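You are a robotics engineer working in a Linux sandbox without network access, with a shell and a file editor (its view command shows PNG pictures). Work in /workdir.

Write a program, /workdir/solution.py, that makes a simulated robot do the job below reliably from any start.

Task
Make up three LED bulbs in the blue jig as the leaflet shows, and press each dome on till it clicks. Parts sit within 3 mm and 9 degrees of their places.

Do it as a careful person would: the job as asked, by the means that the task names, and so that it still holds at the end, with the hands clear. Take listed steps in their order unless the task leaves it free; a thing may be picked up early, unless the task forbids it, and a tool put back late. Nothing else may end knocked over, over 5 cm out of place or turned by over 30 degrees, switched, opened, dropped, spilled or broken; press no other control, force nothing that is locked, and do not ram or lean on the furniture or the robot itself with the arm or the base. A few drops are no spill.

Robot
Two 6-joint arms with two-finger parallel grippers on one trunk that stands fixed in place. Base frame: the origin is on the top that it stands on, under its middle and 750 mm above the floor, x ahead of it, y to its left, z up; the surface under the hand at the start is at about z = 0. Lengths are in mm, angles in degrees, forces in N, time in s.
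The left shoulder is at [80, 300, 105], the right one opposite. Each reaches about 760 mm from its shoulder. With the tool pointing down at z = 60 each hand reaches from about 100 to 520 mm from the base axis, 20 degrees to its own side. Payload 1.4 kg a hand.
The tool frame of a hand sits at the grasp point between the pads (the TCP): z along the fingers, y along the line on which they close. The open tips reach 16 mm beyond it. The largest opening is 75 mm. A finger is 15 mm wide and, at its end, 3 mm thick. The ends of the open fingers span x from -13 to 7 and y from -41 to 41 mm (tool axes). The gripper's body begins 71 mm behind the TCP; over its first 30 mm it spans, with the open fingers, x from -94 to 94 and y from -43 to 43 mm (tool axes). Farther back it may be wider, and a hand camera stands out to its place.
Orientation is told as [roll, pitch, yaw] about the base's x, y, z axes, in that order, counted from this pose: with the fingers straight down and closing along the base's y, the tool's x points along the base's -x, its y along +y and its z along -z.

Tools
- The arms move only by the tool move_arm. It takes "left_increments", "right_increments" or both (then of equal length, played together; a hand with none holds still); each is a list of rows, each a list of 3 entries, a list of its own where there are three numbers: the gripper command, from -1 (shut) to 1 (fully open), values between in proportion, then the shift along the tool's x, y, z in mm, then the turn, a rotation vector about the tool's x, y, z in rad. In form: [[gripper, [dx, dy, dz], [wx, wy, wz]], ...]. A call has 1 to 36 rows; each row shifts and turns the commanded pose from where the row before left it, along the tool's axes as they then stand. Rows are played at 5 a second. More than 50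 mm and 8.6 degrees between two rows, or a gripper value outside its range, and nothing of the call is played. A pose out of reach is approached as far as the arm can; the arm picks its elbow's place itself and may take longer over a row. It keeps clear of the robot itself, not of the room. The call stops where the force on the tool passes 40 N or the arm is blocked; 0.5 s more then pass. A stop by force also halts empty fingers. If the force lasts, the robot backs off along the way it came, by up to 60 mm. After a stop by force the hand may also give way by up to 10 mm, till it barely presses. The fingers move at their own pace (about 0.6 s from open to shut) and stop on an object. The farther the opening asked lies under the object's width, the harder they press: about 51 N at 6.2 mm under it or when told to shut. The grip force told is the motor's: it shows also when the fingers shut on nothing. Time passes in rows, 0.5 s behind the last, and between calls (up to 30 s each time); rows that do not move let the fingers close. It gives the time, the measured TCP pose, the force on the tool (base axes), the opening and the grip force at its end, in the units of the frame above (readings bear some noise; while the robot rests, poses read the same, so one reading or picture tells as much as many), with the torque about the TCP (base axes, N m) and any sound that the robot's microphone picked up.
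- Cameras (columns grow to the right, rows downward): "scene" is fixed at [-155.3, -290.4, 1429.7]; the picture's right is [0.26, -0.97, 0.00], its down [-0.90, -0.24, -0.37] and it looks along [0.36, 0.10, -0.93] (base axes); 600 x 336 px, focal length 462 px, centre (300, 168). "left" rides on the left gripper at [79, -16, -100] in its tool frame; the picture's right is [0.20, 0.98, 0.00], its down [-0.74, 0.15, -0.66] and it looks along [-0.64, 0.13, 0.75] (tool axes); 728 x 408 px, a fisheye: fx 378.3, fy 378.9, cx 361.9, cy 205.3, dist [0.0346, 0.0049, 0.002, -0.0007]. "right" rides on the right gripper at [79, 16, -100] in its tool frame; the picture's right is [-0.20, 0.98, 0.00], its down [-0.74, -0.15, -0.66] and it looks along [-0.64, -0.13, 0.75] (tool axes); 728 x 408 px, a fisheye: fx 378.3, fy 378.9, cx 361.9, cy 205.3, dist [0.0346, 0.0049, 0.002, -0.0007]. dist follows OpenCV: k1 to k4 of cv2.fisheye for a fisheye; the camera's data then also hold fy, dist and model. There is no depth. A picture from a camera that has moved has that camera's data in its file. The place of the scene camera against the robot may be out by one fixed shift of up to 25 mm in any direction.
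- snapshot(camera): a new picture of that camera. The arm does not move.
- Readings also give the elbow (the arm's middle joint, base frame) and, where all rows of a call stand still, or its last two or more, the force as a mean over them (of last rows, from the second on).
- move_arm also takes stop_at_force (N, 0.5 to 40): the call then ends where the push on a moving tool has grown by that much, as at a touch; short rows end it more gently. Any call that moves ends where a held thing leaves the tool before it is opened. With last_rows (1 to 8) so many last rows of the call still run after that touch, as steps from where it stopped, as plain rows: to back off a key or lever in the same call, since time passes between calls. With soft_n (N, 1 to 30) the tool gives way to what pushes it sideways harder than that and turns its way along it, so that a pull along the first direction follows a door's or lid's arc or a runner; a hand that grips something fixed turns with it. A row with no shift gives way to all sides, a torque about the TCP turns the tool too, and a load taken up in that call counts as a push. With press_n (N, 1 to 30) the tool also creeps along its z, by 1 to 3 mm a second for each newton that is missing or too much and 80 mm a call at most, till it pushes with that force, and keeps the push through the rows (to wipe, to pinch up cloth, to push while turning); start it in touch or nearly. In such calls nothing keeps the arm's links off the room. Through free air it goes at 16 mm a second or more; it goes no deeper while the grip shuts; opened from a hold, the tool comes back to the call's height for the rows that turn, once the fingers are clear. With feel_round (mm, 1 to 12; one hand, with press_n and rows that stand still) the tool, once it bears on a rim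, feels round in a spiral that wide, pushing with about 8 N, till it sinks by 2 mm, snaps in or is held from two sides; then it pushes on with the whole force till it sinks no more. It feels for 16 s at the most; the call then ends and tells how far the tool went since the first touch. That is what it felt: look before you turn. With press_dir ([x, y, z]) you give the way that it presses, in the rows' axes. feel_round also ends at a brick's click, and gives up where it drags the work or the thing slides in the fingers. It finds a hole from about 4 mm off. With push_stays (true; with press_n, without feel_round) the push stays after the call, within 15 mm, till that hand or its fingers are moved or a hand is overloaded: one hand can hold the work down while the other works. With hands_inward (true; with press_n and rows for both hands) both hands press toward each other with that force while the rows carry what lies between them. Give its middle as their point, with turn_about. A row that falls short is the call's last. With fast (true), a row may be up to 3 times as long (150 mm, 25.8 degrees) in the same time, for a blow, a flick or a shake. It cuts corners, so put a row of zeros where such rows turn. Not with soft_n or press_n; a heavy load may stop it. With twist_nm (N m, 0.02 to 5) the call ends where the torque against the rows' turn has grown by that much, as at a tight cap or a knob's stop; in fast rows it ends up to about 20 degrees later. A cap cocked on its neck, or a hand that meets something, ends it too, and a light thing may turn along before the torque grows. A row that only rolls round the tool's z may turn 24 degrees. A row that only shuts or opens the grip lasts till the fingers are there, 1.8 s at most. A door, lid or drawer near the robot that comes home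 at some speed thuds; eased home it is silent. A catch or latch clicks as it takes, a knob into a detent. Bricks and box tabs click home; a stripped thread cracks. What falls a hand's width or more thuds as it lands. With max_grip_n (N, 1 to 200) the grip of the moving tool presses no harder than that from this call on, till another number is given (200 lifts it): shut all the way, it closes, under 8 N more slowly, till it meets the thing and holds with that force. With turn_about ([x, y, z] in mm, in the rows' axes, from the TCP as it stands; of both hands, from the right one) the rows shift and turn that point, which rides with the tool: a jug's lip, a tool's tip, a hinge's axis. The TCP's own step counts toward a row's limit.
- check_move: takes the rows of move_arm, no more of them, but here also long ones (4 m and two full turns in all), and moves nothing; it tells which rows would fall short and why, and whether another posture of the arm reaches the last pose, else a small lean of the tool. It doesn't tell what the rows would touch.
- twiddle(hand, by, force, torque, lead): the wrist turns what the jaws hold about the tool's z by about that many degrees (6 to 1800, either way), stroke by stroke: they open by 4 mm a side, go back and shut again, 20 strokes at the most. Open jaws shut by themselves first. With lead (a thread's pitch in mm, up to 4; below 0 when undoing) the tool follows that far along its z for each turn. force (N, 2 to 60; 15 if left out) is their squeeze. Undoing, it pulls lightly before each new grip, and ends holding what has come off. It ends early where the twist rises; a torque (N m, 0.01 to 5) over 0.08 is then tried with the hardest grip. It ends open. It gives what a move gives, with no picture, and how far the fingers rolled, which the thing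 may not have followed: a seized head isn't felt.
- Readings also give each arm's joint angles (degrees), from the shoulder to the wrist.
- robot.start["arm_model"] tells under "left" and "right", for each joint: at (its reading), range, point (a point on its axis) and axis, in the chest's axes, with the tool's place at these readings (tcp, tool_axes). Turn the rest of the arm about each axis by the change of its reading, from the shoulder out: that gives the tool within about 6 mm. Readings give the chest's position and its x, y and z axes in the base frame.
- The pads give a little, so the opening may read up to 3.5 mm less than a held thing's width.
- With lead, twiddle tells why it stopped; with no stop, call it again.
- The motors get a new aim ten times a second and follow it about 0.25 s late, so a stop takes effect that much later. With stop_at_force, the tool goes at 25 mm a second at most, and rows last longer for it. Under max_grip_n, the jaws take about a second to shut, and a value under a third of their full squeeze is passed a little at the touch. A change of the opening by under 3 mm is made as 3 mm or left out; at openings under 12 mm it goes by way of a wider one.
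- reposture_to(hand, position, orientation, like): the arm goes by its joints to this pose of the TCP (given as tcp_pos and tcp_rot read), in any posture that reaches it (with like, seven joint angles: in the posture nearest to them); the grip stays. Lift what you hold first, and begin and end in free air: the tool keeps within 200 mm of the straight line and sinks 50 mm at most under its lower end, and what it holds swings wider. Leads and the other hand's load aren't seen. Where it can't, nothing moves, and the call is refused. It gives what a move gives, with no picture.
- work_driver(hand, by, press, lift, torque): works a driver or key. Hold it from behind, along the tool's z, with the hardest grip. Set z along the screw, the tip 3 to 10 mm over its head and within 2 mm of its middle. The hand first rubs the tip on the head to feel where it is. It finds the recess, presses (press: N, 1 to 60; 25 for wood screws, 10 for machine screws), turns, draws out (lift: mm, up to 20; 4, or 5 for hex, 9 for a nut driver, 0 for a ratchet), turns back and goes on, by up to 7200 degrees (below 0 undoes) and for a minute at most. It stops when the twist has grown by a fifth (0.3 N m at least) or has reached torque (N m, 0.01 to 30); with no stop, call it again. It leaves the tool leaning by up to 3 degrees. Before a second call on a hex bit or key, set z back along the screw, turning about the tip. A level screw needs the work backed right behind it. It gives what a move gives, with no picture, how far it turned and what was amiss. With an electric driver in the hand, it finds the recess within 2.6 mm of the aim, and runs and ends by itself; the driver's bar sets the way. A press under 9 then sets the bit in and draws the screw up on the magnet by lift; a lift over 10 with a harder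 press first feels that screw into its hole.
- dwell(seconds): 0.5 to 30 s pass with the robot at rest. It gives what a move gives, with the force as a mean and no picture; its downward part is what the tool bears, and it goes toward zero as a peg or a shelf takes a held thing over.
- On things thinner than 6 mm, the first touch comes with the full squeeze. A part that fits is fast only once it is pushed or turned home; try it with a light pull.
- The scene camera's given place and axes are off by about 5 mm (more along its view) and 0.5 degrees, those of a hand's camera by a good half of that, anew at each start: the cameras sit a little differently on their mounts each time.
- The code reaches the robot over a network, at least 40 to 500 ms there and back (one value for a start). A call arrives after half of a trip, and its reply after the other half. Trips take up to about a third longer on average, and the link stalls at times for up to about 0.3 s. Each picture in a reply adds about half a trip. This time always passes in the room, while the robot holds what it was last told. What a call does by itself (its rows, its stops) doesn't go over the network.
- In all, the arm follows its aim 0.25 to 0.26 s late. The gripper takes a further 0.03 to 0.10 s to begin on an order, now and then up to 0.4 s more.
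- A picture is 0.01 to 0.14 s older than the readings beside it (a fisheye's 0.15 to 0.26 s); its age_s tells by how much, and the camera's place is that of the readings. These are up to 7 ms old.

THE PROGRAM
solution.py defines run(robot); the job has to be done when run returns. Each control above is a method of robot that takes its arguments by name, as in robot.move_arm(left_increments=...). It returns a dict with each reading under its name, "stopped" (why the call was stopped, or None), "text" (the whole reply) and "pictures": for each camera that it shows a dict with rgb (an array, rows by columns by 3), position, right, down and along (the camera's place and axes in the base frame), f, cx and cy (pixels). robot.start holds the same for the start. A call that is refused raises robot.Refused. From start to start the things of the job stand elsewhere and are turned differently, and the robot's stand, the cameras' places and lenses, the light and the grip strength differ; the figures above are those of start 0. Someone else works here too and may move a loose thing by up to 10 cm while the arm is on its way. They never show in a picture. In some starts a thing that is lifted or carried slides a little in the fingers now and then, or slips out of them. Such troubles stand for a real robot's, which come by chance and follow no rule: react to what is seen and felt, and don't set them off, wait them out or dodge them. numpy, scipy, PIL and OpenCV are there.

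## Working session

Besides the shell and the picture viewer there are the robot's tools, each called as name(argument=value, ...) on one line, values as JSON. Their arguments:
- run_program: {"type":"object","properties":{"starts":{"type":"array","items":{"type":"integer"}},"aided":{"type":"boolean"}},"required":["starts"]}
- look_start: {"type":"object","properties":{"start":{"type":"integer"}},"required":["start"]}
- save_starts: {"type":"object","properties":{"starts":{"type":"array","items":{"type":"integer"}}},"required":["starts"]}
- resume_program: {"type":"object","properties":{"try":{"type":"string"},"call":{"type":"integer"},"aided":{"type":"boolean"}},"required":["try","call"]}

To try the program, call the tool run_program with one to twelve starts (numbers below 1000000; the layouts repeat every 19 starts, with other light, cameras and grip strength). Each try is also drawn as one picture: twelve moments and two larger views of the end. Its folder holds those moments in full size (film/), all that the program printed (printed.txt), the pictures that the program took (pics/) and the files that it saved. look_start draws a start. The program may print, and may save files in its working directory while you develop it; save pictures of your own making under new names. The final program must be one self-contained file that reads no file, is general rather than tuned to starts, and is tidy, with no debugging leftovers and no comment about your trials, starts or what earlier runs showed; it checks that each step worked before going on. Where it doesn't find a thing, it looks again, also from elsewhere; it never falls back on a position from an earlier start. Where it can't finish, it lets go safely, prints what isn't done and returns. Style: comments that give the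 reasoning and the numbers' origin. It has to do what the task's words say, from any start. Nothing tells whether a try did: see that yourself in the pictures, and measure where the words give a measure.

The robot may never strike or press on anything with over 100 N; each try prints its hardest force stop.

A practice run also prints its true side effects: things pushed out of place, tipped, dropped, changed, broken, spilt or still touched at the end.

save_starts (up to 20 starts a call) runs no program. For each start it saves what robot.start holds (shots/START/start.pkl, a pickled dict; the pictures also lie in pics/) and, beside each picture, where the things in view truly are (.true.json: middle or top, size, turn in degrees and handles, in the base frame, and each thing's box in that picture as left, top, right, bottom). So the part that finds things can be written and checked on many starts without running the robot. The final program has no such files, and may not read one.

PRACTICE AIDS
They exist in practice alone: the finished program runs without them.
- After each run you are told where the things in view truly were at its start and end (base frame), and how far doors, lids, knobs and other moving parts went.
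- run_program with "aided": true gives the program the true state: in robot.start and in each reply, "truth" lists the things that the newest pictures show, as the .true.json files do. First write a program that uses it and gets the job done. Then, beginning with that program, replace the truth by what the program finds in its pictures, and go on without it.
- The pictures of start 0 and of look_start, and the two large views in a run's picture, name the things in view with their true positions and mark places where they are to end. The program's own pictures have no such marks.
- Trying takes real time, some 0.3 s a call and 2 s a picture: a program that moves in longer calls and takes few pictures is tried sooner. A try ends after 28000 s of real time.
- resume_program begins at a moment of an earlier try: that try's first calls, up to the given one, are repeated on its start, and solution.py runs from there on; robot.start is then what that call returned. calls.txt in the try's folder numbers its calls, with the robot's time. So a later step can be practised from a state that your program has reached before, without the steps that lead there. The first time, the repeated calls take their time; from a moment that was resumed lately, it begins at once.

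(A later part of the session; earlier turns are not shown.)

```bash
cd /workdir; cat src/f_arm.py src/g_plan.py
```

```text
# ------------------------------------------------------------------ motion

FRICTION_LAG = np.array([0.2, 0.57, 0.5, 0.37, 0.42, 0.42])  # degrees by which a moving joint trails its command
GEAR_PLAY = np.array([0.15, 0.02, 0.03, 0.04, 0.04, 0.04])   # degrees by which a link trails its motor
STIFFNESS = np.array([80.0, 80, 80, 10, 10, 10])             # N m per rad, from pressing the shut fingers on the board
FULL_GAP = 75.0


class Mishap(Exception):
    """A step did not go as planned; the job looks again and tries anew."""


class Arm:
    """Moves one arm in true coordinates: calibration, friction and gear play are allowed for here."""

    def __init__(self, robot, hand):
        self.robot, self.hand = robot, hand
        self.calibration = Calibration(hand, robot.start)
        self.lead, self.play, self.correction = np.zeros(6), np.zeros(6), pose()
        self.q = self.aim = self.command = joints_for(hand, read_pose(robot.start, hand))
        self.opening, self.held, self.partner, self.sounds = FULL_GAP, None, None, []
        self.take(robot.start)

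    def take(self, reply):
        q = joints_for(self.hand, read_pose(reply, self.hand))
        q = self.q if q is None else q
        self.play = np.clip(self.play - (q - self.q), -GEAR_PLAY, GEAR_PLAY)
        self.q, self.reply, self.gap = q, reply, reply[self.hand + "_finger_gap"]

    @property
    def tool(self):
        return self.correction @ self.calibration.tool(self.q + self.play)

    def joints(self, T):
        return self.calibration.joints(inverse(self.correction) @ T)

    def send(self, commands, **options):
        """Plays commanded joint angles, one a row."""
        rows, at = [], forward(self.hand, self.command)
        for q in commands:
            goal = forward(self.hand, q)
            distance, degrees = apart(at, goal)
            parts = int(max(distance / 48, degrees / 8.3)) + 1
            for T in [blend(at, goal, k / parts) for k in range(1, parts + 1)]:
                step, at = inverse(at) @ T, T
                rows.append([2 * self.opening / FULL_GAP - 1, step[:3, 3].tolist(), rotvec(step[:3, :3]).tolist()])
        for first in range(0, len(rows), 36):
            try:
                self.take(self.robot.move_arm(**{self.hand + "_increments": rows[first:first + 36]}, **options))
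                trouble = self.reply["stopped"] or next((key for key in self.reply if "out of reach" in key), None)
            except self.robot.Refused as refusal:
                trouble = str(refusal)
            if trouble:  # the robot then takes the measured pose for its command
                self.command, self.aim, self.lead = self.q, self.q + self.play, np.zeros(6)
                raise Mishap(trouble)
        self.command = commands[-1]

    def follow(self, path, touching=False, **options):
        """Moves through joint angles, with each command led by what friction will hold it back."""
        commands, play = [], self.play
        low, high = np.minimum(self.lead, -FRICTION_LAG), np.maximum(self.lead, FRICTION_LAG)
        for q in path:
            self.lead = np.clip(self.lead + 6 * (q - self.aim), low, high)
            play, self.aim = np.clip(play - 3 * (q - self.aim), -GEAR_PLAY, GEAR_PLAY), q
            commands.append(q - play + self.lead)
        self.send(commands + commands[-1:], **options)
        if not touching:
            self.aim, self.lead = self.q + self.play, np.clip(self.command - self.q, -2.5 * FRICTION_LAG, 2.5 * FRICTION_LAG)

    def line(self, T, pace):
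        """Joint angles along the straight way to T, `pace` mm a row."""
        start = self.correction @ self.calibration.tool(self.aim)
        distance, degrees = apart(start, T)
        count = int(max(distance, 5 * degrees) / pace) + 1
        path = [self.joints(blend(start, T, k / count)) for k in range(1, count + 1)]
        if min(map(joint_room, path)) < 0:
            raise Mishap("out of reach")
        return path

    def go(self, T, pace=12.0, within=None, **options):
        """Straight to T; with `within` (mm), what is left over is made good."""
        self.follow(self.line(T, pace), **options)
        for _ in range(3 if within else 0):
            if apart(self.tool, T)[0] < within:
                break
            self.follow(self.line(T, pace))

    def push(self, T, pace=3.0):
        """Aims at T where something may be in the way; the soft joints give. Returns by how much the tool fell short."""
        self.follow(self.line(T, pace), touching=True)
        return T[:3, 3] - self.tool[:3, 3]

    def press(self, force, point):
        """Presses straight down at a point that rides on the tool: each joint is led by what its share of the load bends it."""
        q, here = self.q, apply(self.calibration.tool(self.q), point)
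        sink = np.array([here[2] - apply(self.calibration.tool(q + 0.01 * e), point)[2] for e in np.eye(6)]) / np.radians(0.01) / 1000
        self.send(np.linspace(self.command, q + np.degrees(force * sink / STIFFNESS), 4)[[1, 2, 3, 3]])
        self.aim, self.lead = self.q + self.play, np.zeros(6)

    def swing(self, stations, pace=35.0):
        """Through these joint angles by even turns of all joints, starting and ending gently."""
        self.correction = pose()
        stations = np.array([self.aim] + list(stations))
        poses = [forward(self.hand, q) for q in stations]
        lengths = [max(apart(A, B)[0], 5 * apart(A, B)[1], 5 * abs(b - a).max(), 1e-3)
                   for A, B, a, b in zip(poses, poses[1:], stations, stations[1:])]
        along = np.r_[0, np.cumsum(lengths)]
        speeds = np.r_[0.3, 0.7, np.ones(int(along[-1] / pace)), 0.7, 0.3]
        self.follow(np.array([np.interp(np.cumsum(speeds) / speeds.sum() * along[-1], along, q) for q in stations.T]).T)

    def grip(self, opening, force=200.0, at=None):
        """Moving fingers shake the joints free of their friction, so the command is first put right on the pose to keep."""
        q = self.q if at is None else self.joints(at) - self.play
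        self.send([q])
        self.opening = opening
        self.send([q, q], max_grip_n=force)
        self.aim, self.lead = self.q + self.play, np.zeros(6)

    def open_in_air(self, opening):
        """Sets the opening by way of another. The arm then rests on its command, which cannot be read otherwise."""
        self.grip(opening - 25 if opening > 50 else opening + 25)
        self.opening = opening
        self.send([self.command] * 2)
        self.command, self.aim = self.q, self.q + self.play

    def look(self, board_grain=None):
        picture = self.robot.snapshot(camera=self.hand)["pictures"][self.hand]
        # The camera's given place is a second reading of the joints, with noise of its own.
        again = joints_for(self.hand, camera_pose(picture) @ inverse(self.calibration.given_mount))
        view = View(picture, self.calibration, (self.q if again is None else (self.q + again) / 2) + self.play, self.gap)
        if board_grain is not None:
            localise(view, board_grain)
            self.correction = view.T @ inverse(self.calibration.tool(self.q + self.play) @ self.calibration.mount)
        return view


# ------------------------------------------------------------------ planning

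def hand_balls(hand, gap):
    """The hand as balls (x, y, z, radius) in tool axes; all but the fingers have some millimetres to spare."""
    balls = []
    for z in (13.5, 9, 4, -2, -8, -15, -22, -30, -42, -52):
        x0, x1, thick = (np.interp(-z, -FINGER[:, 0], FINGER[:, k]) for k in (1, 2, 3))
        for x in np.linspace(x0, x1, 3 if z > 0 else 6):
            balls += [(x, side * (gap / 2 + t), z, 0) for side in (1, -1) for t in (0, thick)]
    balls += [(x, y, -73, 20) for x in np.linspace(-80, 7, 5) for y in (-40, -14, 14, 40)]  # the fingers' carriage
    balls += [(-44, 0, z, 38) for z in (-105, -135, -166)]                                  # the motor
    balls += [(88, 17 * INWARD[hand], -110, 27), (55, 10 * INWARD[hand], -135, 18), (20, 0, -150, 18)]  # the camera on its stalk
    return np.array(balls, float)


def link_balls(arm, q):
    """The links from the elbow to the wrist as balls in the room."""
    _, elbow, fore, wrist = apply(arm.calibration.foot, links(arm.hand, q + arm.calibration.values[:6])[1])
    return np.c_[np.r_[np.linspace(elbow, fore, 6), [(fore + wrist) / 2, wrist]], np.full(8, 46.0)]


def placed(T, balls):
    return np.c_[apply(T, balls[:, :3]), balls[:, 3]]


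def rod_distance(points, a, b):
    t = np.clip((points - a) @ (b - a) / np.dot(b - a, b - a), 0, 1)
    return np.linalg.norm(points - a - t[..., None] * (b - a), axis=-1)


class Room:
    """What one arm has to keep clear of. `things` may be changed as parts come and go."""

    def __init__(self, bench, things, arm, other_q, surcharge=0.0):
        self.bench, self.things, self.arm, self.surcharge = bench, things, arm, surcharge
        other = arm.partner
        self.other = np.r_[link_balls(other, other_q), placed(other.calibration.tool(other_q), hand_balls(other.hand, FULL_GAP)[-26:])]
        self.other_tcp = other.calibration.tool(other_q)[:3, 3]

    def gaps(self, balls, things):
        """For each set of balls, the least gap to these things."""
        points, least = balls[..., :3], np.full(balls.shape[:-1], 50.0)
        for thing in things:
            near = np.sum((points - thing.middle) ** 2, -1) < 110 ** 2
            least[near] = np.minimum(least[near], thing.distance(points[near]) - balls[near][:, 3])
        return least.min(-1)

    def clearance(self, path, gap, load=None, met=()):
        """For joint angles along a path: the gap to the ground and the things `met` on purpose, and the gap to all else."""
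        arm, own = self.arm, hand_balls(self.arm.hand, gap)
        if load is not None:
            own = np.r_[own, np.c_[load, np.zeros(len(load))]]
        balls = np.array([np.r_[placed(arm.calibration.tool(q), own), link_balls(arm, q)] for q in path])
        points, radii = balls[..., :3], balls[..., 3]
        close = np.minimum((self.bench.distance(points) - radii).min(-1), self.gaps(balls, met))
        rest = np.minimum(self.bench.bounds(points), np.linalg.norm(points[..., :2], axis=-1) - 60)  # the trunk's mast
        for hand in HANDS:
            rest = np.minimum(rest, rod_distance(points, arm_base(hand) * [1, 1, 0], arm_base(hand)) - 70)
        rest = np.minimum(rest, np.linalg.norm(points - self.other_tcp, axis=-1) - 50) - radii
        coarse = balls[:, ::-1][:, :len(own) + 8 - 200]
        for k, q in enumerate(path):  # the hand against its own upper arm
            shoulder, elbow = links(arm.hand, q)[1][:2]
            rest[k, :-8] = np.minimum(rest[k, :-8], rod_distance(points[k, :-8], shoulder, elbow) - 48 - radii[k, :-8])
        to_other = np.linalg.norm(coarse[..., None, :3] - self.other[:, :3], axis=-1) - coarse[..., 3:] - self.other[:, 3]
        rest = np.minimum(rest.min(-1), to_other.min((1, 2)) - 10)
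        return close, np.minimum(rest, self.gaps(balls, [thing for thing in self.things if thing not in met]))

    def route(self, goal, gap, load=None):
        """Stations for a swing to these joint angles, raised at the shoulder as far as is needed to pass over things."""
        start, best = self.arm.q, (-np.inf, None)
        ends = [self.arm.calibration.tool(q)[:3, 3] for q in (start, goal)]
        at_ends = np.minimum(*self.clearance([start, goal], gap, load))
        for up, down in sorted(product((0, 6, 13, 22, 34), repeat=2), key=sum):
            stations = [start, raised(start, up), raised(goal, down), goal]
            path = np.vstack([np.linspace(a, b, int(abs(b - a).max() / 2.5) + 2)[1:] for a, b in zip(stations, stations[1:])])
            if min(map(joint_room, path)) < min(0.5, joint_room(start)):
                continue
            # The arm cuts corners and trails, so the margin grows with the distance from either end.
            away = np.linalg.norm(np.array([self.arm.calibration.tool(q)[:3, 3] for q in path])[:, None] - ends, axis=-1)
            slack = np.min(np.minimum(*self.clearance(path, gap, load)) - np.minimum((at_ends - 2 + 0.3 * away).min(1), 22))
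            if slack > best[0]:
                best = (slack, stations[1:])
            if slack >= 0:
                break
        return best[1] if best[0] > -10 else None


def raised(q, degrees):
    return q - [0, degrees, 0, 0, 0, 0]


class Grip:
    """How a kind of part is held and put in."""

    def __init__(self, heights, opening, force, seat, entry):
        self.heights = heights  # mm up its axis: the usual place, then one for a part that has fallen over
        self.opening, self.force = opening, force
        self.seat, self.entry = seat, entry  # mm of its origin above the holder's: when home, and when it first can touch


GRIPS = {HOUSING: Grip((56.0, 11.0), 75.0, 35.0, 8.0, 26.0),  # by the short cylinder under its rim, or by its cap
         DRIVER: Grip((18.0, 22.0), 28.0, 12.0, 47.0, 74.0),  # by its post, above the small components
         PLATE: Grip((9.3, 1.0), 34.0, 15.0, 61.0, 74.5),     # by its boss, the tips just off the LEDs, or by its rim
         DOME: Grip((16.0, 18.2), 75.0, 15.0, 68.0, 74.0)}    # by its equator, the tips above the skirt
PINCH = np.array([1.5, 0.0, 9.0])  # the spot on the pads that meets the part's axis (tool axes)
BACK_OFF = 42.0                    # mm from the grasp at which the open tips are clear of any part
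HEADINGS = range(0, 360, 15)


class Grasp:
    """A way to hold a part: `height` mm up its axis, the fingers leaning against that axis by `lean`."""

    def __init__(self, shape, height, lean):
        self.shape, self.height, self.lean = shape, height, lean
        radii = np.arange(0, shape.radius + 1, 0.2)
        near = np.stack(np.broadcast_arrays(radii[:, None], 0.0, height + np.array([-1.0, 0.0, 5.0])), -1)
        self.width = 2 * radii[(shape.distance(near) < 0.2).any(1)].max()
        self.opening = min(self.width + 18, FULL_GAP)

    def tool(self, T, heading):
        """The tool's pose on a part at T."""
        return T @ tool_pose(self.height * EZ, heading, self.lean) @ pose(p=-PINCH)


def backed_off(T, by=BACK_OFF):
    """The tool drawn back between its own axis and the vertical."""
    return shifted(T, by * unit(EZ - T[:3, 2]))


def strain(q):
    """A cost for working at these joint angles, infinite near a joint's stop or with the elbow nearly straight."""
    if joint_room(q) < 3 or q[2] < 32:
        return np.inf
    return max(0, 15 - joint_room(q)) * 0.5 + max(0, 60 - q[2]) * 0.2 + abs(q[5]) * 0.03 + abs(q[4] - 90) * 0.05


def visit_cost(room, grasp, T, lift, met):
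    """Cost of coming to a grasp at T and leaving it, one way with the part lifted by `lift`; infinite if it would touch."""
    if T[2, 2] > -0.45 or abs(T[2, 1]) > 0.45:
        return np.inf
    path = []
    for way in (T, backed_off(T), shifted(T, lift * EZ), backed_off(T, BACK_OFF / 2)):
        path.append(room.arm.joints(way))
        if strain(path[-1]) == np.inf:
            return np.inf
    close, rest = room.clearance(path, grasp.opening, met=met)
    if min(close[[0, 1, 3]]) < 0.8 or rest.min() < 3:
        return np.inf
    return max(map(strain, path)) + max(0, 16 - rest.min()) + max(0, 2 - close[0])


class Goal:
    """Where a part is to go: its pose, about whose z it may be turned unless `keyed`, and what it meets there."""

    def __init__(self, T, lift=15.0, met=(), keyed=False, tilts=(0,), cost=0.0):
        self.T, self.lift, self.met, self.keyed, self.tilts, self.cost = T, lift, list(met), keyed, tilts, cost

    def poses(self, shape):
        """Each allowed pose as (heading of the tool on the part, the part's pose)."""
        for heading, tilt in product(HEADINGS, self.tilts):
            R = turn(level(heading + 90), tilt)
            yield heading, self.T @ pose(R, lowest(shape, R) * EZ - shape.height / 2 * R[:, 2] * [1, 1, 0])


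class Transfer:
    """One arm takes a part with a grasp at the tool pose `take`, and sets it down with the tool at `put`."""

    def __init__(self, cost, arm, part, grasp, take, put, goal):
        self.cost, self.arm, self.grasp, self.take, self.put, self.goal = cost, arm, grasp, take, put, goal
        self.part_at = put @ inverse(take) @ part.T


def best_transfer(rooms, part, goals):
    """The cheapest way to bring a part to one of these goals in one grasp, or None."""
    fallen, best = part.tilt > 50, None
    leans = sorted(range(-130, 140, 10) if fallen else range(-40, 70, 10), key=lambda lean: abs(lean - 18))
    # Headings count from the way the part leans, unless its pins set them.
    frame = part.T if part.tilt < 5 or goals[0].keyed else part.T @ pose(turn(EZ, bearing(part.T[2, :3])))
    for height, lean, room in product(GRIPS[part.shape].heights[:1 + fallen], leans, rooms):
        cost = (0.0 if fallen else 0.1 * abs(lean - 18)) + room.surcharge
        if best and cost > best.cost:
            continue
        grasp = Grasp(part.shape, height, lean)
        takes = {h: visit_cost(room, grasp, grasp.tool(frame, h), 15.0, [part] + room.bench.pedestals) for h in HEADINGS}
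        for goal in goals:
            if cost + goal.cost + min(takes.values()) >= (best.cost if best else np.inf):
                continue
            for heading, T in goal.poses(part.shape):
                h = min((heading, (heading + 180) % 360) if goal.keyed else HEADINGS, key=takes.get)
                total = cost + goal.cost + takes[h] + 0.1 * angle(T[:3, 2], EZ) * (T[2, 2] > 0.5)
                if total < (best.cost if best else np.inf):
                    total += visit_cost(room, grasp, grasp.tool(T, heading), goal.lift, goal.met + [Thing(part.shape, T), part])
                    if total < (best.cost if best else np.inf):
                        best = Transfer(total, room.arm, part, grasp, grasp.tool(frame, h), grasp.tool(T, heading), goal)
    return best
```

```bash
cd /workdir; cat src/h_job.py dev/hooks.py dev/e2.py; cat dev/show.py dev/fake.py dev/lib.py dev/t9.py
```

```text
# ------------------------------------------------------------------- the job

# First looks, as (x, y inward from the arm's own base, z, heading inward, lean): between them they cover the bench
# from both sides, turn every joint for the calibration, and stay well above the tallest part (78 mm).
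SURVEY = [(330, 0, 150, 0, 8), (210, -10, 140, -5, 0), (240, 0, 140, 80, 0), (330, 50, 130, 60, 12), (240, 110, 140, -75, 0),
          (190, 170, 140, 30, 3), (250, 260, 150, 50, 7), (340, 230, 160, 20, 15), (370, 190, 135, -40, 14),
          (300, 150, 125, 10, 25), (370, 40, 150, -65, 12)]
SURVEY_RIGHT_END = [(350, -180, 150, -20, 10), (230, -220, 140, -50, 3), (240, -130, 140, 60, 0)]  # on the left is a wall


class Job:
    def __init__(self, robot):
        self.arms = [Arm(robot, hand) for hand in HANDS]
        self.arms[0].partner, self.arms[1].partner = self.arms[::-1]
        self.views, self.loose, self.bulbs = [], [], [[], [], []]
        self.grain = self.bench = None

    # ---- moving about

    def parked(self, arm):
        return arm.calibration.joints(tool_pose([260, -310 * INWARD[arm.hand], 190], 0, 16))

    def things(self):
        return self.bench.fixtures + self.loose + sum(self.bulbs, [])

    def room(self, arm):
        at_rest = abs(arm.q - self.parked(arm)).max() < 3
        return Room(self.bench, self.things(), arm, self.parked(arm.partner), surcharge=2.0 * at_rest)

    def park(self, arm):
        if abs(arm.q - self.parked(arm)).max() > 3:
            self.swing(arm, self.parked(arm))

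    def swing(self, arm, q):
        load = None if arm.held is None else apply(arm.held.T, arm.held.shape.skin)
        stations = Room(self.bench, self.things(), arm, arm.partner.q).route(q, arm.gap, load)
        if stations is None:
            raise Mishap("no free way")
        arm.swing(stations)

    def travel(self, arm, T):
        self.park(arm.partner)
        q = arm.calibration.joints(T)
        if joint_room(q) < 0:
            raise Mishap("out of reach")
        self.swing(arm, q)

    def look(self, arm):
        self.views.append(arm.look(self.grain))
        return self.views[-1]

    # ---- getting to know the bench

    def survey(self):
        for arm in self.arms[::-1]:
            s = INWARD[arm.hand]
            for x, y, z, heading, lean in SURVEY_RIGHT_END * (s > 0) + SURVEY:
                arm.swing([arm.joints(tool_pose([x, s * (y - 300), z], s * heading, lean))])
                self.look(arm)
            arm.swing([self.parked(arm)])
        calibrate(self.views, [arm.calibration for arm in self.arms])
        self.grain = merged_grain(self.views)
        self.bench = find_bench(self.views)
        for fallen, shape in product((False, True), PARTS):
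            missing = 3 - sum(thing.shape is shape for thing in self.loose)
            if missing:
                self.loose += search(shape, self.views, self.bench, self.bench.places(), self.things(), fallen)[:missing]

    # ---- handling

    def others(self, thing):
        return [other for other in self.things() if other is not thing]

    def take(self, plan, part):
        arm, grasp = plan.arm, plan.grasp
        hold = inverse(plan.take) @ part.T
        self.travel(arm, backed_off(plan.take))
        arm.open_in_air(grasp.opening)
        view = self.look(arm)
        before = part.T
        fit(part, [view], [2, 2, 0.4, 1, 1, 1], self.others(part))
        note("take", part.shape.name, arm.hand, grasp.lean, nudge_from(before, part.T), belief(part, [view], self.others(part)))
        T = part.T @ inverse(hold)
        arm.go(backed_off(T, 20))
        arm.go(T, pace=5, stop_at_force=8)
        note("at", nudge_from(T, arm.tool))
        arm.grip(0, GRIPS[part.shape].force, at=T)
        note("gap", arm.gap, grasp.width, nudge_from(T, arm.tool), arm.reply[arm.hand + "_finger_force"])
        self.loose.remove(part)
        arm.held = Thing(part.shape, inverse(arm.tool) @ part.T)
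        arm.go(shifted(arm.tool, 18 * EZ), pace=6)

    def study_held(self, arm, view):
        part = Thing(arm.held.shape, arm.tool @ arm.held.T)
        before = arm.held.T
        fit(part, [view], [1.5, 1, 1.5, 1, 3, 1], axes=arm.tool[:3, :3])
        arm.held.T = inverse(arm.tool) @ part.T
        note("held", nudge_from(before, arm.held.T), belief(part, [view], []))
        return part


# ---- development hooks
import pickle,os
np.set_printoptions(precision=2,suppress=True,linewidth=200)
VIEWS=[];LOG=[];CALLS=[0]
def note(*a): print('[%d v%d]'%(CALLS[0],len(VIEWS)-1),*[round(float(x),2) if isinstance(x,(float,np.floating)) else x for x in a])
_look=Arm.look
def _l(self,*a,**k):
    v=_look(self,*a,**k);v.name=getattr(self,'tag','');v.index=len(VIEWS);v.marks=[];VIEWS.append(v);return v
Arm.look=_l
_fit=fit
def fit(thing,views,*a,**k):
    _fit(thing,views,*a,**k)
    if len(views)==1 and hasattr(views[0],'marks'): views[0].marks.append((thing.shape.name,thing.T.copy()))
class Counted:
    def __init__(s,r):
        s._r=r;s.start=r.start;s.Refused=r.Refused
        if len(r.start.get('pictures',{}))<3: s.start=dict(r.start,pictures=pickle.load(open('/workdir/shots/0/start.pkl','rb'))['pictures'])
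    def __getattr__(s,n):
        f=getattr(s._r,n)
        def g(**k):
            CALLS[0]+=1;r=f(**k);s.last=r
            for key in r:
                if not key.startswith(('left_','right_','chest')) and 'joints allow' not in key and key not in('taken','time','stopped','text','pictures','truth'): note('KEY',key,r[key])
            if r.get('stopped'): note('STOPPED',r['stopped'])
            return r
        return g
def dump(**extra):
    pickle.dump(dict(views=[dict(rgb=v.rgb,hand=v.hand,q=v.q,gap=v.gap,nudge=v.nudge,name=v.name,T=v.T,focal=v.focal,centre=v.centre,dist=v.dist,marks=v.marks) for v in VIEWS],
        cal={v.hand:(v.calibration.values,v.calibration.given_mount) for v in VIEWS},log=LOG,**extra),open('views.pkl','wb'))
SHAPES={s.name:s for s in (*PARTS,HOLDER,CUP,PEDESTAL)}
def save_state(job,name):
    th=lambda t:None if t is None else dict(t.__dict__,shape=t.shape.name)
    S=dict(calls=CALLS[0],grain=(job.grain.detail,job.grain.weight,job.grain.corner),holders=[th(t) for t in job.bench.holders],loose=[th(t) for t in job.loose],bulbs=[[th(t) for t in b] for b in job.bulbs],
        arms=[dict({k:v for k,v in a.__dict__.items() if k not in('robot','partner','calibration','held','reply')},held=th(a.held),cal=(a.calibration.values,a.calibration.given_mount)) for a in job.arms])
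    pickle.dump(S,open(name+'.state','wb'));note('STATE',name)
def load_state(job,path):
    S=pickle.load(open(path,'rb'))
    def th(d):
        if d is None: return None
        t=Thing(SHAPES[d['shape']],d['T']);t.__dict__.update({k:v for k,v in d.items() if k!='shape'});return t
    CALLS[0]=S['calls'];job.grain=Grain(*S['grain']);job.bench=Bench([th(t) for t in S['holders']]);job.loose=[th(t) for t in S['loose']];job.bulbs=[[th(t) for t in b] for b in S['bulbs']]
    for a,d in zip(job.arms,S['arms']):
        v,a.calibration.given_mount=d.pop('cal');a.calibration.set(v);d['held']=th(d['held']);a.__dict__.update(d)
        if a.command.shape==(4,4): a.command=joints_for(a.hand,a.command)
def rd(a): r=a.reply;return np.array(r[a.hand+'_contact_force'])
def run(robot):
    robot=Counted(robot);job=Job(robot);load_state(job,'/workdir/runs/011_start0/survey.state')
    try:
        holder=job.bench.holders[1];nest=holder
        job.loose[2].T=job.loose[2].T@pose(turn(EZ,-38.8-bearing(job.loose[2].T[:3,0])))
        for part in [job.loose[i] for i in (2,3,6,11)]:
            g=GRIPS[part.shape];H=part.shape is HOUSING
            base=pose(job.bench.T[:3,:3]@turn(EZ,90),holder.at(0))
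            goal=Goal(shifted(base,g.seat*EZ),lift=g.entry-g.seat+15,met=[holder]+job.bulbs[1],keyed=H)
            plan=best_transfer([job.room(a) for a in job.arms[1:]],part,[goal]);arm=plan.arm
            job.take(plan,part)
            G=plan.part_at
            at=lambda dz:shifted(G,dz*EZ)@inverse(arm.held.T)
            e=g.entry-g.seat
            job.travel(arm,at(e+15));v=job.look(arm);p=job.study_held(arm,v)
            b=nest.T;fit(nest,[v],[1,1,.2,0,0,0],[p]);note('nest',nudge_from(b,nest.T));G[:2,3]=nest.at(0)[:2]
            arm.go(at(e+4),pace=5);note('go',nudge_from(at(e+4),arm.tool))
            for k in range(2):
                v=job.look(arm);job.study_held(arm,v);note('off',nudge_from(at(e+4),arm.tool))
                arm.go(at(e+3-k),pace=5);note('go',nudge_from(at(e+3-k),arm.tool))
            for dz in np.r_[np.arange(e-1,0,-3.5),0,-2]:
                short=arm.push(at(dz));note(dz,short,rd(arm))
                if short[2]<-3: break
            if part.shape is DOME:
                for f in (4,8,12,16,20,25):
                    arm.press(f,arm.held.at(0));note('press',f,nudge_from(at(0),arm.tool),rd(arm))
                arm.press(0,arm.held.at(0))
            p=job.study_held(arm,job.look(arm));note('part',p.T[:3,3]-G[:3,3],p.tilt)
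            T=arm.tool;arm.grip(plan.grasp.opening);note('released',nudge_from(T,arm.tool));arm.held=None
            arm.go(backed_off(arm.tool,20),pace=5);arm.go(backed_off(arm.tool,25));v=job.look(arm)
            fit(p,[v],[1,1,2,2,2,0],job.things());note('seated',p.T[:3,3]-G[:3,3],p.tilt,belief(p,[v],job.things()))
            job.bulbs[1].append(p)
            if H: nest=p
            save_state(job,'p%d'%PARTS.index(part.shape))
    finally: dump()
"""show.py run i j k ... : views with the fitted things drawn (c = crop round the last fit)"""
exec(open('/workdir/dev/lib.py').read())
SH={s.name:s for s in (*PARTS,HOLDER,CUP,PEDESTAL)}
run=sorted(glob.glob('/workdir/runs/%s*'%sys.argv[1]))[-1].split('/')[-1];V,cal,D=views_of(run);ims=[];crop='c' in sys.argv;raw='r' in sys.argv
for i in [int(a) for a in sys.argv[2:] if a.lstrip('-').isdigit()]:
    v=V[i];M=D['views'][i].get('marks',[]);last={n:Thing(SH[n],T) for n,T in M}
    marks=[] if raw else [(Trace(t,v,[o for o in last.values() if o is not t]).uv,c) for t,c in zip(last.values(),[(255,0,0),(0,0,255),(0,200,0),(255,0,255)]*9)]
    if crop and last:
        t=list(last.values())[0];ims.append(zoom(v,v.project(t.middle),1.7*max(np.hypot(t.shape.radius,t.shape.height/2),28)*378/np.linalg.norm(t.middle-v.eye),330,marks,i))
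    else: ims.append(zoom(v,size=500,marks=marks,label=i))
tile(ims,3 if crop else 2)
exec(open('/workdir/dev/lib.py').read())
class Fake:
    def __init__(s,c): s.calibration=c;s.hand=c.hand
    def joints(s,T): return s.calibration.joints(T)
def scene(r):
    V,cal=loadcal('006_start%s'%r);H,K=pickle.load(open(f'runs/006_start{r}/found.pkl','rb'))
    b=Bench([Thing(HOLDER,T) for T in H]);K=[Thing(PARTS[k],T) for k,T in K]
    A=[Fake(cal[h]) for h in HANDS];A[0].partner,A[1].partner=A[1],A[0]
    for a in A: a.q=a.joints(tool_pose([260,-INWARD[a.hand]*310,180],0,14))
    return V,b,K,A
import glob,pickle,sys,time
for _f in sorted(glob.glob('/workdir/src/*.py')): exec(compile(open(_f).read(),_f,'exec'))
np.set_printoptions(precision=2,suppress=True,linewidth=200)
PLAY=np.array([.15,.02,.03,.04,.04,.04])
def load(path,names=None):
    import re,os
    L=pickle.load(open(path,'rb'));st=pickle.load(open('/workdir/shots/%d/start.pkl'%int(re.search(r'start(\d+)',path).group(1)),'rb'))
    cal={h:Calibration(h,st) for h in HANDS};V=[];prev={}
    for e in L:
        h=e['cam'];q=(joints_for(h,read_pose(e['read'],h))+joints_for(h,camera_pose(e['pic'])@inverse(cal[h].given_mount)))/2
        q0,p0=prev.get(h,(q,0));p=np.clip(p0-(q-q0),-PLAY,PLAY);prev[h]=(q,p)
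        if names and e['name'] not in names: continue
        v=View(e['pic'],cal[h],q+p,e['read'][h+'_finger_gap']);v.name=e['name'];v.truth=e['truth'];V.append(v)
    return V,cal
def loadcal(run,names=None):
    V,cal=load(f'/workdir/runs/{run}/log.pkl');c,N=pickle.load(open(f'/workdir/runs/{run}/cal.pkl','rb'))
    for h in HANDS: cal[h].set(c[h])
    for v,n in zip(V,N): v.nudge=n;v.place()
    return [v for v in V if not names or v.name in names],cal
def alltruth(V):
    out={}
    for v in V:
        for t in v.truth or []: out[(t['name'],tuple(t['centre']))]=t
    return list(out.values())
def mosaic(V,z=12,f=lambda v:v.rgb,res=1.):
    xs,ys=np.meshgrid(np.arange(600,100,-res),np.arange(560,-720,-res),indexing='ij');G=np.stack([xs,ys,0*xs+z],-1);S=[]
    for v in V:
        uv=v.project(G);im=sample(f(v).astype(np.float32),uv);ok=v.inside(uv)&(np.linalg.norm(G-v.eye,axis=-1)<400)&(sample(v.rgb,uv).max(-1)>70);im[~ok]=np.nan;S.append(im)
    import warnings;warnings.simplefilter('ignore')
    return np.nan_to_num(np.nanmedian(S,0)).astype(np.uint8)
def views_of(run):
    D=pickle.load(open(f'/workdir/runs/{run}/views.pkl','rb'));cal={}
    for h,(x,m) in D['cal'].items():
        c=cal[h]=Calibration.__new__(Calibration);c.hand=h;c.given_mount=m;c.set(x)
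    V=[]
    for i,d in enumerate(D['views']):
        v=View(dict(rgb=d['rgb'],f=d['focal'][0],fy=d['focal'][1],cx=d['centre'][0],cy=d['centre'][1],dist=d['dist']),cal[d['hand']],d['q'],d['gap']);v.nudge=d['nudge'];v.place();v.name=d['name'];v.index=i;V.append(v)
    return V,cal,D
def tile(ims,cols,out='/workdir/v/a.png'):
    H=max(i.shape[0] for i in ims);W=max(i.shape[1] for i in ims)
    ims=[cv2.copyMakeBorder(i,0,H-i.shape[0],0,W-i.shape[1],0) for i in ims]
    while len(ims)%cols: ims.append(ims[0]*0)
    cv2.imwrite(out,np.vstack([np.hstack(ims[i:i+cols]) for i in range(0,len(ims),cols)])[:,:,::-1])
def zoom(v,c=None,half=None,size=400,marks=(),label='',gamma=True):
    """crop round pixel c, turned upright; marks: list of (uv array, colour)"""
    if c is None: k=size/728;M=np.array([[-k,0,727*k],[0,-k,407*k]]);sz=(size,int(408*k))
    else: k=size/(2*half);M=np.array([[-k,0,size/2+k*c[0]],[0,-k,size/2+k*c[1]]]);sz=(size,size)
    im=cv2.warpAffine(v.rgb if k>=1 else cv2.GaussianBlur(v.rgb,(0,0),.4/k),M,sz,flags=cv2.INTER_CUBIC)
    if gamma: g=np.log(0.5)/np.log(max(np.mean(im[im>0]) if im.any() else 99,5)/255);im=(255*(im/255.)**min(g,1)).astype(np.uint8)
    for uv,col in marks:
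        for p in np.reshape(uv,(-1,2))@M[:,:2].T+M[:,2]:
            if np.isfinite(p).all() and abs(p).max()<5000: cv2.circle(im,tuple(np.round(p*16).astype(int).tolist()),14,col,-1,cv2.LINE_AA,4)
    cv2.putText(im,str(label),(4,16),0,.5,(255,0,0),1,cv2.LINE_AA);return im
exec(open('/workdir/dev/lib.py').read())
NAME={HOUSING:'housing',DRIVER:'driver',PLATE:'plate',DOME:'dome'}
def truth_in_map(T,bench):
    j=[t for t in T if 'jig' in t['name']][0];A=bench.T@inverse(pose(turn(EZ,j['yaw']+90),[*j['centre'][:2],0]))
    return [(s,apply(A,t['centre']),t) for t in T for s in PARTS if NAME[s] in t['name']]
if __name__=='__main__':
  for r in sys.argv[1:]:
    V,cal=loadcal('006_start'+r);T=alltruth(V);S=[v for v in V if v.name=='survey']
    t0=time.time();b=find_bench(S)
    TT=truth_in_map(T,b);P=b.places();K=[]
    for fallen in (False,True):
      for s in PARTS:
        n=3-sum(k.shape is s for k in K)
        if n==0: continue
        G=search(s,S,b,P,b.fixtures+K,fallen);out=[];K+=G[:n]
        for t in G:
            d=min((np.linalg.norm(c-t.middle),NAME[k][:2],i['tilt']) for k,c,i in TT)
            out.append('%.2f(%s%d'%(t.sure,d[1],d[0])+(' t%d/%d)'%(t.tilt,d[2]) if d[0]<15 else ')'))
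        print(' ',NAME[s][:2],'F'*fallen,' '.join(out))
    print(r,len(K),'%.0fs'%(time.time()-t0))
    pickle.dump(([h.T for h in b.holders],[(PARTS.index(k.shape),k.T) for k in K]),open(f'runs/006_start{r}/found.pkl','wb'))
```

```bash
cd /workdir; cat runs/016_start0/printed.txt | head -150; ls runs/016_start0 runs/016_start0/film; cat shots/0/pics/*scene*.true.json | head -c 5000
```

```text
[53 v-1] KEY left joints allow a turn about the tool's z of [130.0, -120.0]
[54 v-1] KEY right joints allow a turn about the tool's z of [130.0, -110.0]
[55 v-1] KEY right joints allow a turn about the tool's z of [130.0, -110.0]
[56 v-1] KEY right joints allow a turn about the tool's z of [130.0, -110.0]
[57 v-1] KEY right joints allow a turn about the tool's z of [130.0, -110.0]
[58 v-1] KEY taken 
[58 v0] take housing right 20 [ 0.29 -0.09 -0.52  0.03 -0.21 -0.  ] 0.74
[59 v0] KEY right joints allow a turn about the tool's z of [130.0, -110.0]
[60 v0] KEY right joints allow a turn about the tool's z of [130.0, -110.0]
[60 v0] at [-0.2  -0.   -0.86 -0.    0.16 -0.14]
[61 v0] KEY right joints allow a turn about the tool's z of [130.0, -110.0]
[62 v0] KEY right joints allow a turn about the tool's z of [130.0, -110.0]
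[62 v0] gap 54.1 55.6 [-0.45  0.95 -0.55  0.19  0.08  0.1 ] 33.4
[63 v0] KEY right joints allow a turn about the tool's z of [130.0, -110.0]
[64 v0] KEY right joints allow a turn about the tool's z of [110.0, -130.0]
[65 v0] KEY taken 
[65 v1] held [ 0.81  0.53 -0.77  0.01  0.35 -0.  ] 0.83
[65 v1] nest [-0.13 -0.07 -0.16  0.   -0.    0.  ]
[66 v1] KEY right joints allow a turn about the tool's z of [110.0, -130.0]
[66 v1] go [-0.37 -0.12 -1.4  -0.05  0.14  0.08]
[67 v1] KEY taken 
[67 v2] held [-0.21 -0.08  0.25  0.1  -0.17 -0.04] 0.92
[67 v2] off [ 0.25 -0.05 -2.02 -0.17 -0.11  0.06]
[68 v2] KEY right joints allow a turn about the tool's z of [110.0, -130.0]
[68 v2] go [-0.72  0.27 -1.04  0.16  0.23  0.11]
[69 v2] KEY taken 
[69 v3] held [ 0.04 -0.03  0.01  0.    0.08 -0.  ] 0.93
[69 v3] off [-0.97  0.36 -2.12  0.14  0.37  0.11]
[70 v3] KEY right joints allow a turn about the tool's z of [110.0, -130.0]
[70 v3] go [ 0.82  0.32  0.27  0.09 -0.08 -0.1 ]
[71 v3] KEY right joints allow a turn about the tool's z of [110.0, -130.0]
[71 v3] 17.0 [0.6  0.26 0.62] [ 1.9 -0.3  1. ]
[72 v3] KEY right joints allow a turn about the tool's z of [110.0, -130.0]
[72 v3] 13.5 [ 0.13  0.07 -0.08] [0.6 0.2 1.8]
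[73 v3] KEY right joints allow a turn about the tool's z of [110.0, -130.0]
[73 v3] 10.0 [ 0.02 -0.03 -0.71] [2.5 0.2 2.1]
[74 v3] KEY right joints allow a turn about the tool's z of [110.0, -130.0]
[74 v3] 6.5 [-0.07 -0.05 -0.11] [2.6 0.8 2.3]
[75 v3] KEY right joints allow a turn about the tool's z of [110.0, -130.0]
[75 v3] 3.0 [-0.03 -0.   -1.37] [1.1 0.2 2.3]
[76 v3] KEY right joints allow a turn about the tool's z of [110.0, -130.0]
[76 v3] 0.0 [-0.09 -0.   -0.54] [0.5 0.1 0.9]
[77 v3] KEY right joints allow a turn about the tool's z of [110.0, -130.0]
[77 v3] -2.0 [ 0.09 -0.06 -1.21] [ 0.3 -1.2  1.1]
[78 v3] KEY taken 
[78 v4] held [ 0.57  0.13 -0.53 -0.09  0.35  0.03] 0.77
[78 v4] part [-0.02 -0.04 -0.29] 0.1
[79 v4] KEY right joints allow a turn about the tool's z of [110.0, -130.0]
[80 v4] KEY right joints allow a turn about the tool's z of [110.0, -130.0]
[80 v4] released [ 0.09  0.12  0.    0.05 -0.06  0.01]
[81 v4] KEY right joints allow a turn about the tool's z of [110.0, -130.0]
[82 v4] KEY right joints allow a turn about the tool's z of [110.0, -130.0]
[83 v4] KEY taken 
[83 v5] seated [ 0.04  0.11 -0.58] 0.16 0.79
[83 v5] STATE p0
[84 v5] KEY right joints allow a turn about the tool's z of [130.0, -120.0]
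[85 v5] KEY right joints allow a turn about the tool's z of [130.0, -120.0]
[86 v5] KEY right joints allow a turn about the tool's z of [130.0, -120.0]
[87 v5] KEY right joints allow a turn about the tool's z of [130.0, -120.0]
[88 v5] KEY taken 
[88 v6] take driver board right 20 [ 0.44  0.17 -0.46 -0.49 -1.11 -0.03] 0.72
[89 v6] KEY right joints allow a turn about the tool's z of [120.0, -120.0]
[90 v6] KEY right joints allow a turn about the tool's z of [120.0, -120.0]
[90 v6] at [-0.35  0.05 -0.81  0.2   0.19  0.01]
[91 v6] KEY right joints allow a turn about the tool's z of [120.0, -120.0]
[92 v6] KEY right joints allow a turn about the tool's z of [120.0, -120.0]
[92 v6] gap 8.8 9.6 [-0.13  0.04 -0.72  0.21  0.11  0.06] 24.7
[93 v6] KEY right joints allow a turn about the tool's z of [120.0, -120.0]
[94 v6] KEY right joints allow a turn about the tool's z of [130.0, -110.0]
[95 v6] KEY taken 
[95 v7] held [-1.1  -0.22  1.31  0.17 -2.09 -0.06] 0.85
[95 v7] nest [-0.11 -0.18 -0.03  0.   -0.    0.  ]
[96 v7] KEY right joints allow a turn about the tool's z of [130.0, -110.0]
[96 v7] go [ 1.2   0.1  -2.8  -0.05  0.28  0.04]
[97 v7] KEY taken 
[97 v8] held [ 0.09 -0.06 -0.03  0.11  0.3  -0.03] 0.81
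[97 v8] off [ 0.96  1.02 -3.15 -0.39  0.47  0.18]
[98 v8] KEY right joints allow a turn about the tool's z of [130.0, -110.0]
[98 v8] go [ 0.32  0.73 -1.62  0.21  0.42 -0.16]
[99 v8] KEY taken 
[99 v9] held [-0.02 -0.01 -0.05  0.08 -0.1  -0.03] 0.8
[99 v9] off [ 0.42  0.84 -2.84  0.16  0.39 -0.13]
[100 v9] KEY right joints allow a turn about the tool's z of [130.0, -110.0]
[100 v9] go [-0.15 -0.3   1.74  0.17 -0.44  0.26]
[101 v9] KEY right joints allow a turn about the tool's z of [130.0, -110.0]
[101 v9] 26.0 [-0.8  -0.37  0.42] [-0.2  0.4  0.5]
[102 v9] KEY right joints allow a turn about the tool's z of [130.0, -110.0]
[102 v9] 22.5 [-0.12 -0.15  0.06] [0.1 0.  2.3]
[103 v9] KEY right joints allow a turn about the tool's z of [130.0, -110.0]
[103 v9] 19.0 [ 0.23  0.03 -0.21] [ 1.  -0.7  2.4]
[104 v9] KEY right joints allow a turn about the tool's z of [130.0, -110.0]
[104 v9] 15.5 [ 0.32  0.13 -0.42] [ 1.3 -0.6  1.9]
[105 v9] KEY right joints allow a turn about the tool's z of [130.0, -110.0]
[105 v9] 12.0 [-0.51 -0.21 -0.2 ] [ 0.3 -0.8  2.2]
[106 v9] KEY right joints allow a turn about the tool's z of [130.0, -110.0]
[106 v9] 8.5 [0.46 0.15 0.58] [1.2 0.9 0.9]
[107 v9] KEY right joints allow a turn about the tool's z of [130.0, -110.0]
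[107 v9] 5.0 [-0.38 -0.26  0.69] [ 0.4 -0.4  0.7]
[108 v9] KEY right joints allow a turn about the tool's z of [130.0, -110.0]
[108 v9] 1.5 [-0.6  -0.32  0.68] [ 1.1 -1.3  2.5]
[109 v9] KEY right joints allow a turn about the tool's z of [130.0, -110.0]
[109 v9] 0.0 [-2.3  -1.16  0.24] [ 0.3 -0.8  2.1]
[110 v9] KEY right joints allow a turn about the tool's z of [130.0, -110.0]
[110 v9] -2.0 [-2.21 -1.37 -1.76] [ 1.9 -0.3  3.1]
[111 v9] KEY taken 
[111 v10] held [-0.14  0.2  -0.02 -0.08 -0.27  0.02] 0.0
[111 v10] part [3.01 1.67 0.26] 0.87
[112 v10] KEY right joints allow a turn about the tool's z of [130.0, -110.0]
[113 v10] KEY right joints allow a turn about the tool's z of [130.0, -110.0]
[113 v10] released [ 0.07  0.08  0.2   0.04 -0.06  0.04]
[114 v10] KEY right joints allow a turn about the tool's z of [130.0, -110.0]
[115 v10] KEY right joints allow a turn about the tool's z of [130.0, -110.0]
[116 v10] KEY taken 
[116 v11] seated [ 2.81  1.57 -0.95] 0.94 0.0
[116 v11] STATE p1
[117 v11] KEY right joints allow a turn about the tool's z of [120.0, -120.0]
[118 v11] KEY right joints allow a turn about the tool's z of [120.0, -120.0]
[119 v11] KEY right joints allow a turn about the tool's z of [120.0, -120.0]
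[120 v11] KEY right joints allow a turn about the tool's z of [120.0, -120.0]
[121 v11] KEY taken 
[121 v12] take lamp plate right 10 [-0.1   0.06  0.11  0.23  0.4  -0.  ] 0.79
[122 v12] KEY right joints allow a turn about the tool's z of [120.0, -120.0]
[123 v12] KEY right joints allow a turn about the tool's z of [120.0, -120.0]
[123 v12] at [-0.8  -0.4  -1.73  0.09  0.24  0.01]
[124 v12] KEY right joints allow a turn about the tool's z of [120.0, -120.0]
[125 v12] KEY right joints allow a turn about the tool's z of [120.0, -120.0]
[125 v12] gap 16.3 18.0 [-0.59 -0.25 -1.68  0.15  0.2  -0.08] 13.7
[126 v12] KEY right joints allow a turn about the tool's z of [120.0, -120.0]
[127 v12] KEY right joints allow a turn about the tool's z of [130.0, -110.0]
[128 v12] KEY taken 
[128 v13] held [-0.1  -0.79  0.26 -0.12 -0.53  0.02] 0.49
[128 v13] nest [ 0.29  0.3   0.01 -0.    0.    0.  ]
[129 v13] KEY right joints allow a turn about the tool's z of [130.0, -110.0]
[129 v13] go [ 0.34  0.5  -1.05  0.15  0.27  0.18]
[130 v13] KEY taken 
[130 v14] held [ 0.15  0.07 -0.15 -0.21  0.    0.03] 0.48
[130 v14] off [ 0.43  0.3  -1.16  0.4   0.36  0.15]
[131 v14] KEY right joints allow a turn about the tool's z of [130.0, -120.0]
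[131 v14] go [-0.09 -0.   -1.89 -0.19  0.07 -0.34]
[132 v14] KEY taken 
[132 v15] held [-0.39 -0.02 -0.25  0.39 -2.21 -0.05] 0.5
[132 v15] off [-0.23 -0.1  -3.07  0.52 -2.02 -0.29]
[133 v15] KEY right joints allow a turn about the tool's z of [130.0, -110.0]
[133 v15] go [ 0.13 -0.96 -1.93  0.12  0.23  0.14]
[134 v15] KEY right joints allow a turn about the tool's z of [130.0, -110.0]
[134 v15] 12.5 [-0.54  0.93  0.94] [2.5 0.6 1. ]
[135 v15] KEY right joints allow a turn about the tool's z of [130.0, -110.0]
[135 v15] 9.0 [-1.05  0.75 -0.54] [2.  0.1 1.3]
[136 v15] KEY right joints allow a turn about the tool's z of [130.0, -110.0]
[136 v15] 5.5 [-0.81  0.85  0.53] [2.4 0.3 1.4]
runs/016_start0:
calls.txt
film
film.png
p0.state
p1.state
p2.state
p3.state
pics
printed.txt
solution.py
views.pkl

runs/016_start0/film:
00_88s.png
01_99s.png
02_104s.png
03_117s.png
04_132s.png
05_146s.png
06_154s.png
07_172s.png
08_193s.png
09_217s.png
10_229s.png
11_245s.png
{"time_s": 0.0, "things": [{"name": "bulb housing", "centre": [219.0, 10.0, 45.0], "size": [56.0, 56.0, 66.0], "yaw": -36.0, "tilt": 0, "foot_top_z": [12.0, 78.0], "box": [224, 189, 243, 207]}, {"name": "green driver board", "centre": [485.0, 31.0, 26.0], "size": [31.0, 31.0, 27.0], "yaw": -47.0, "tilt": 0, "foot_top_z": [12.0, 39.0], "box": [250, 125, 259, 134]}, {"name": "yellow-dotted lamp plate", "centre": [304.0, -400.0, 26.0], "size": [44.0, 42.0, 12.0], "yaw": -90.0, "tilt": 0, "foot_top_z": [20.0, 32.0], "box": [361, 205, 375, 218]}, {"name": "bulb housing", "centre": [484.0, 147.0, 45.0], "size": [56.0, 56.0, 66.0], "yaw": 123.0, "tilt": 0, "foot_top_z": [12.0, 78.0], "box": [211, 106, 228, 125]}, {"name": "green driver board", "centre": [244.0, -104.0, 26.0], "size": [31.0, 31.0, 27.0], "yaw": -107.0, "tilt":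 0, "foot_top_z": [12.0, 39.0], "box": [268, 201, 278, 211]}, {"name": "yellow-dotted lamp plate", "centre": [304.0, -475.0, 26.0], "size": [44.0, 42.0, 12.0], "yaw": -90.0, "tilt": 0, "foot_top_z": [20.0, 32.0], "box": [385, 211, 399, 225]}, {"name": "bulb housing", "centre": [405.0, 246.0, 45.0], "size": [56.0, 56.0, 66.0], "yaw": 159.0, "tilt": 0, "foot_top_z": [12.0, 78.0], "box": [173, 119, 191, 138]}, {"name": "green driver board", "centre": [229.0, 237.0, 26.0], "size": [31.0, 31.0, 27.0], "yaw": 66.0, "tilt": 0, "foot_top_z": [12.0, 39.0], "box": [165, 179, 175, 188]}, {"name": "yellow-dotted lamp plate", "centre": [304.0, -550.0, 26.0], "size": [44.0, 42.0, 12.0], "yaw": -90.0, "tilt": 0, "foot_top_z": [20.0, 32.0], "box": [408, 217, 423, 231]}, {"name": "opal dome", "centre": [430.0, -220.0, 35.0], "size": [57.0, 57.0, 45.0], "yaw": -148.0, "tilt": 0, "foot_top_z": [12.0, 57.0], "box": [314, 152, 332, 170]}, {"name": "opal dome", "centre": [436.0, -542.0, 35.0], "size": [57.0, 57.0, 45.0], "yaw": 166.0, "tilt": 0, "foot_top_z": [12.0, 57.0], "box": [412, 175, 430, 193]}, {"name": "opal dome", "centre": [366.0, -629.0, 35.0], "size": [57.0, 57.0, 45.0], "yaw": 64.0, "tilt": 0, "foot_top_z": [12.0, 57.0], "box": [435, 202, 454, 221]}, {"name": "bulb job board", "centre": [359.0, -190.0, 19.0], "size": [880.0, 310.0, 37.0], "yaw": -90.0, "tilt": 0, "foot_top_z": [0.0, 37.0], "box": [163, 108, 450, 263]}, {"name": "blue bulb jig", "centre": [314.0, -190.0, 35.0], "size": [280.0, 75.0, 46.0], "yaw": -90.0, "tilt": 0, "foot_top_z": [12.0, 58.0], "box": [259, 170, 325, 209]}, {"name": "bulb leaflet", "centre": [626.0, -209.0, 133.0], "size": [420.0, 193.0, 265.0], "yaw": -90.0, "tilt": 0, "foot_top_z": [0.0, 265.0], "box": [267, 39, 414, 152]}]}
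```

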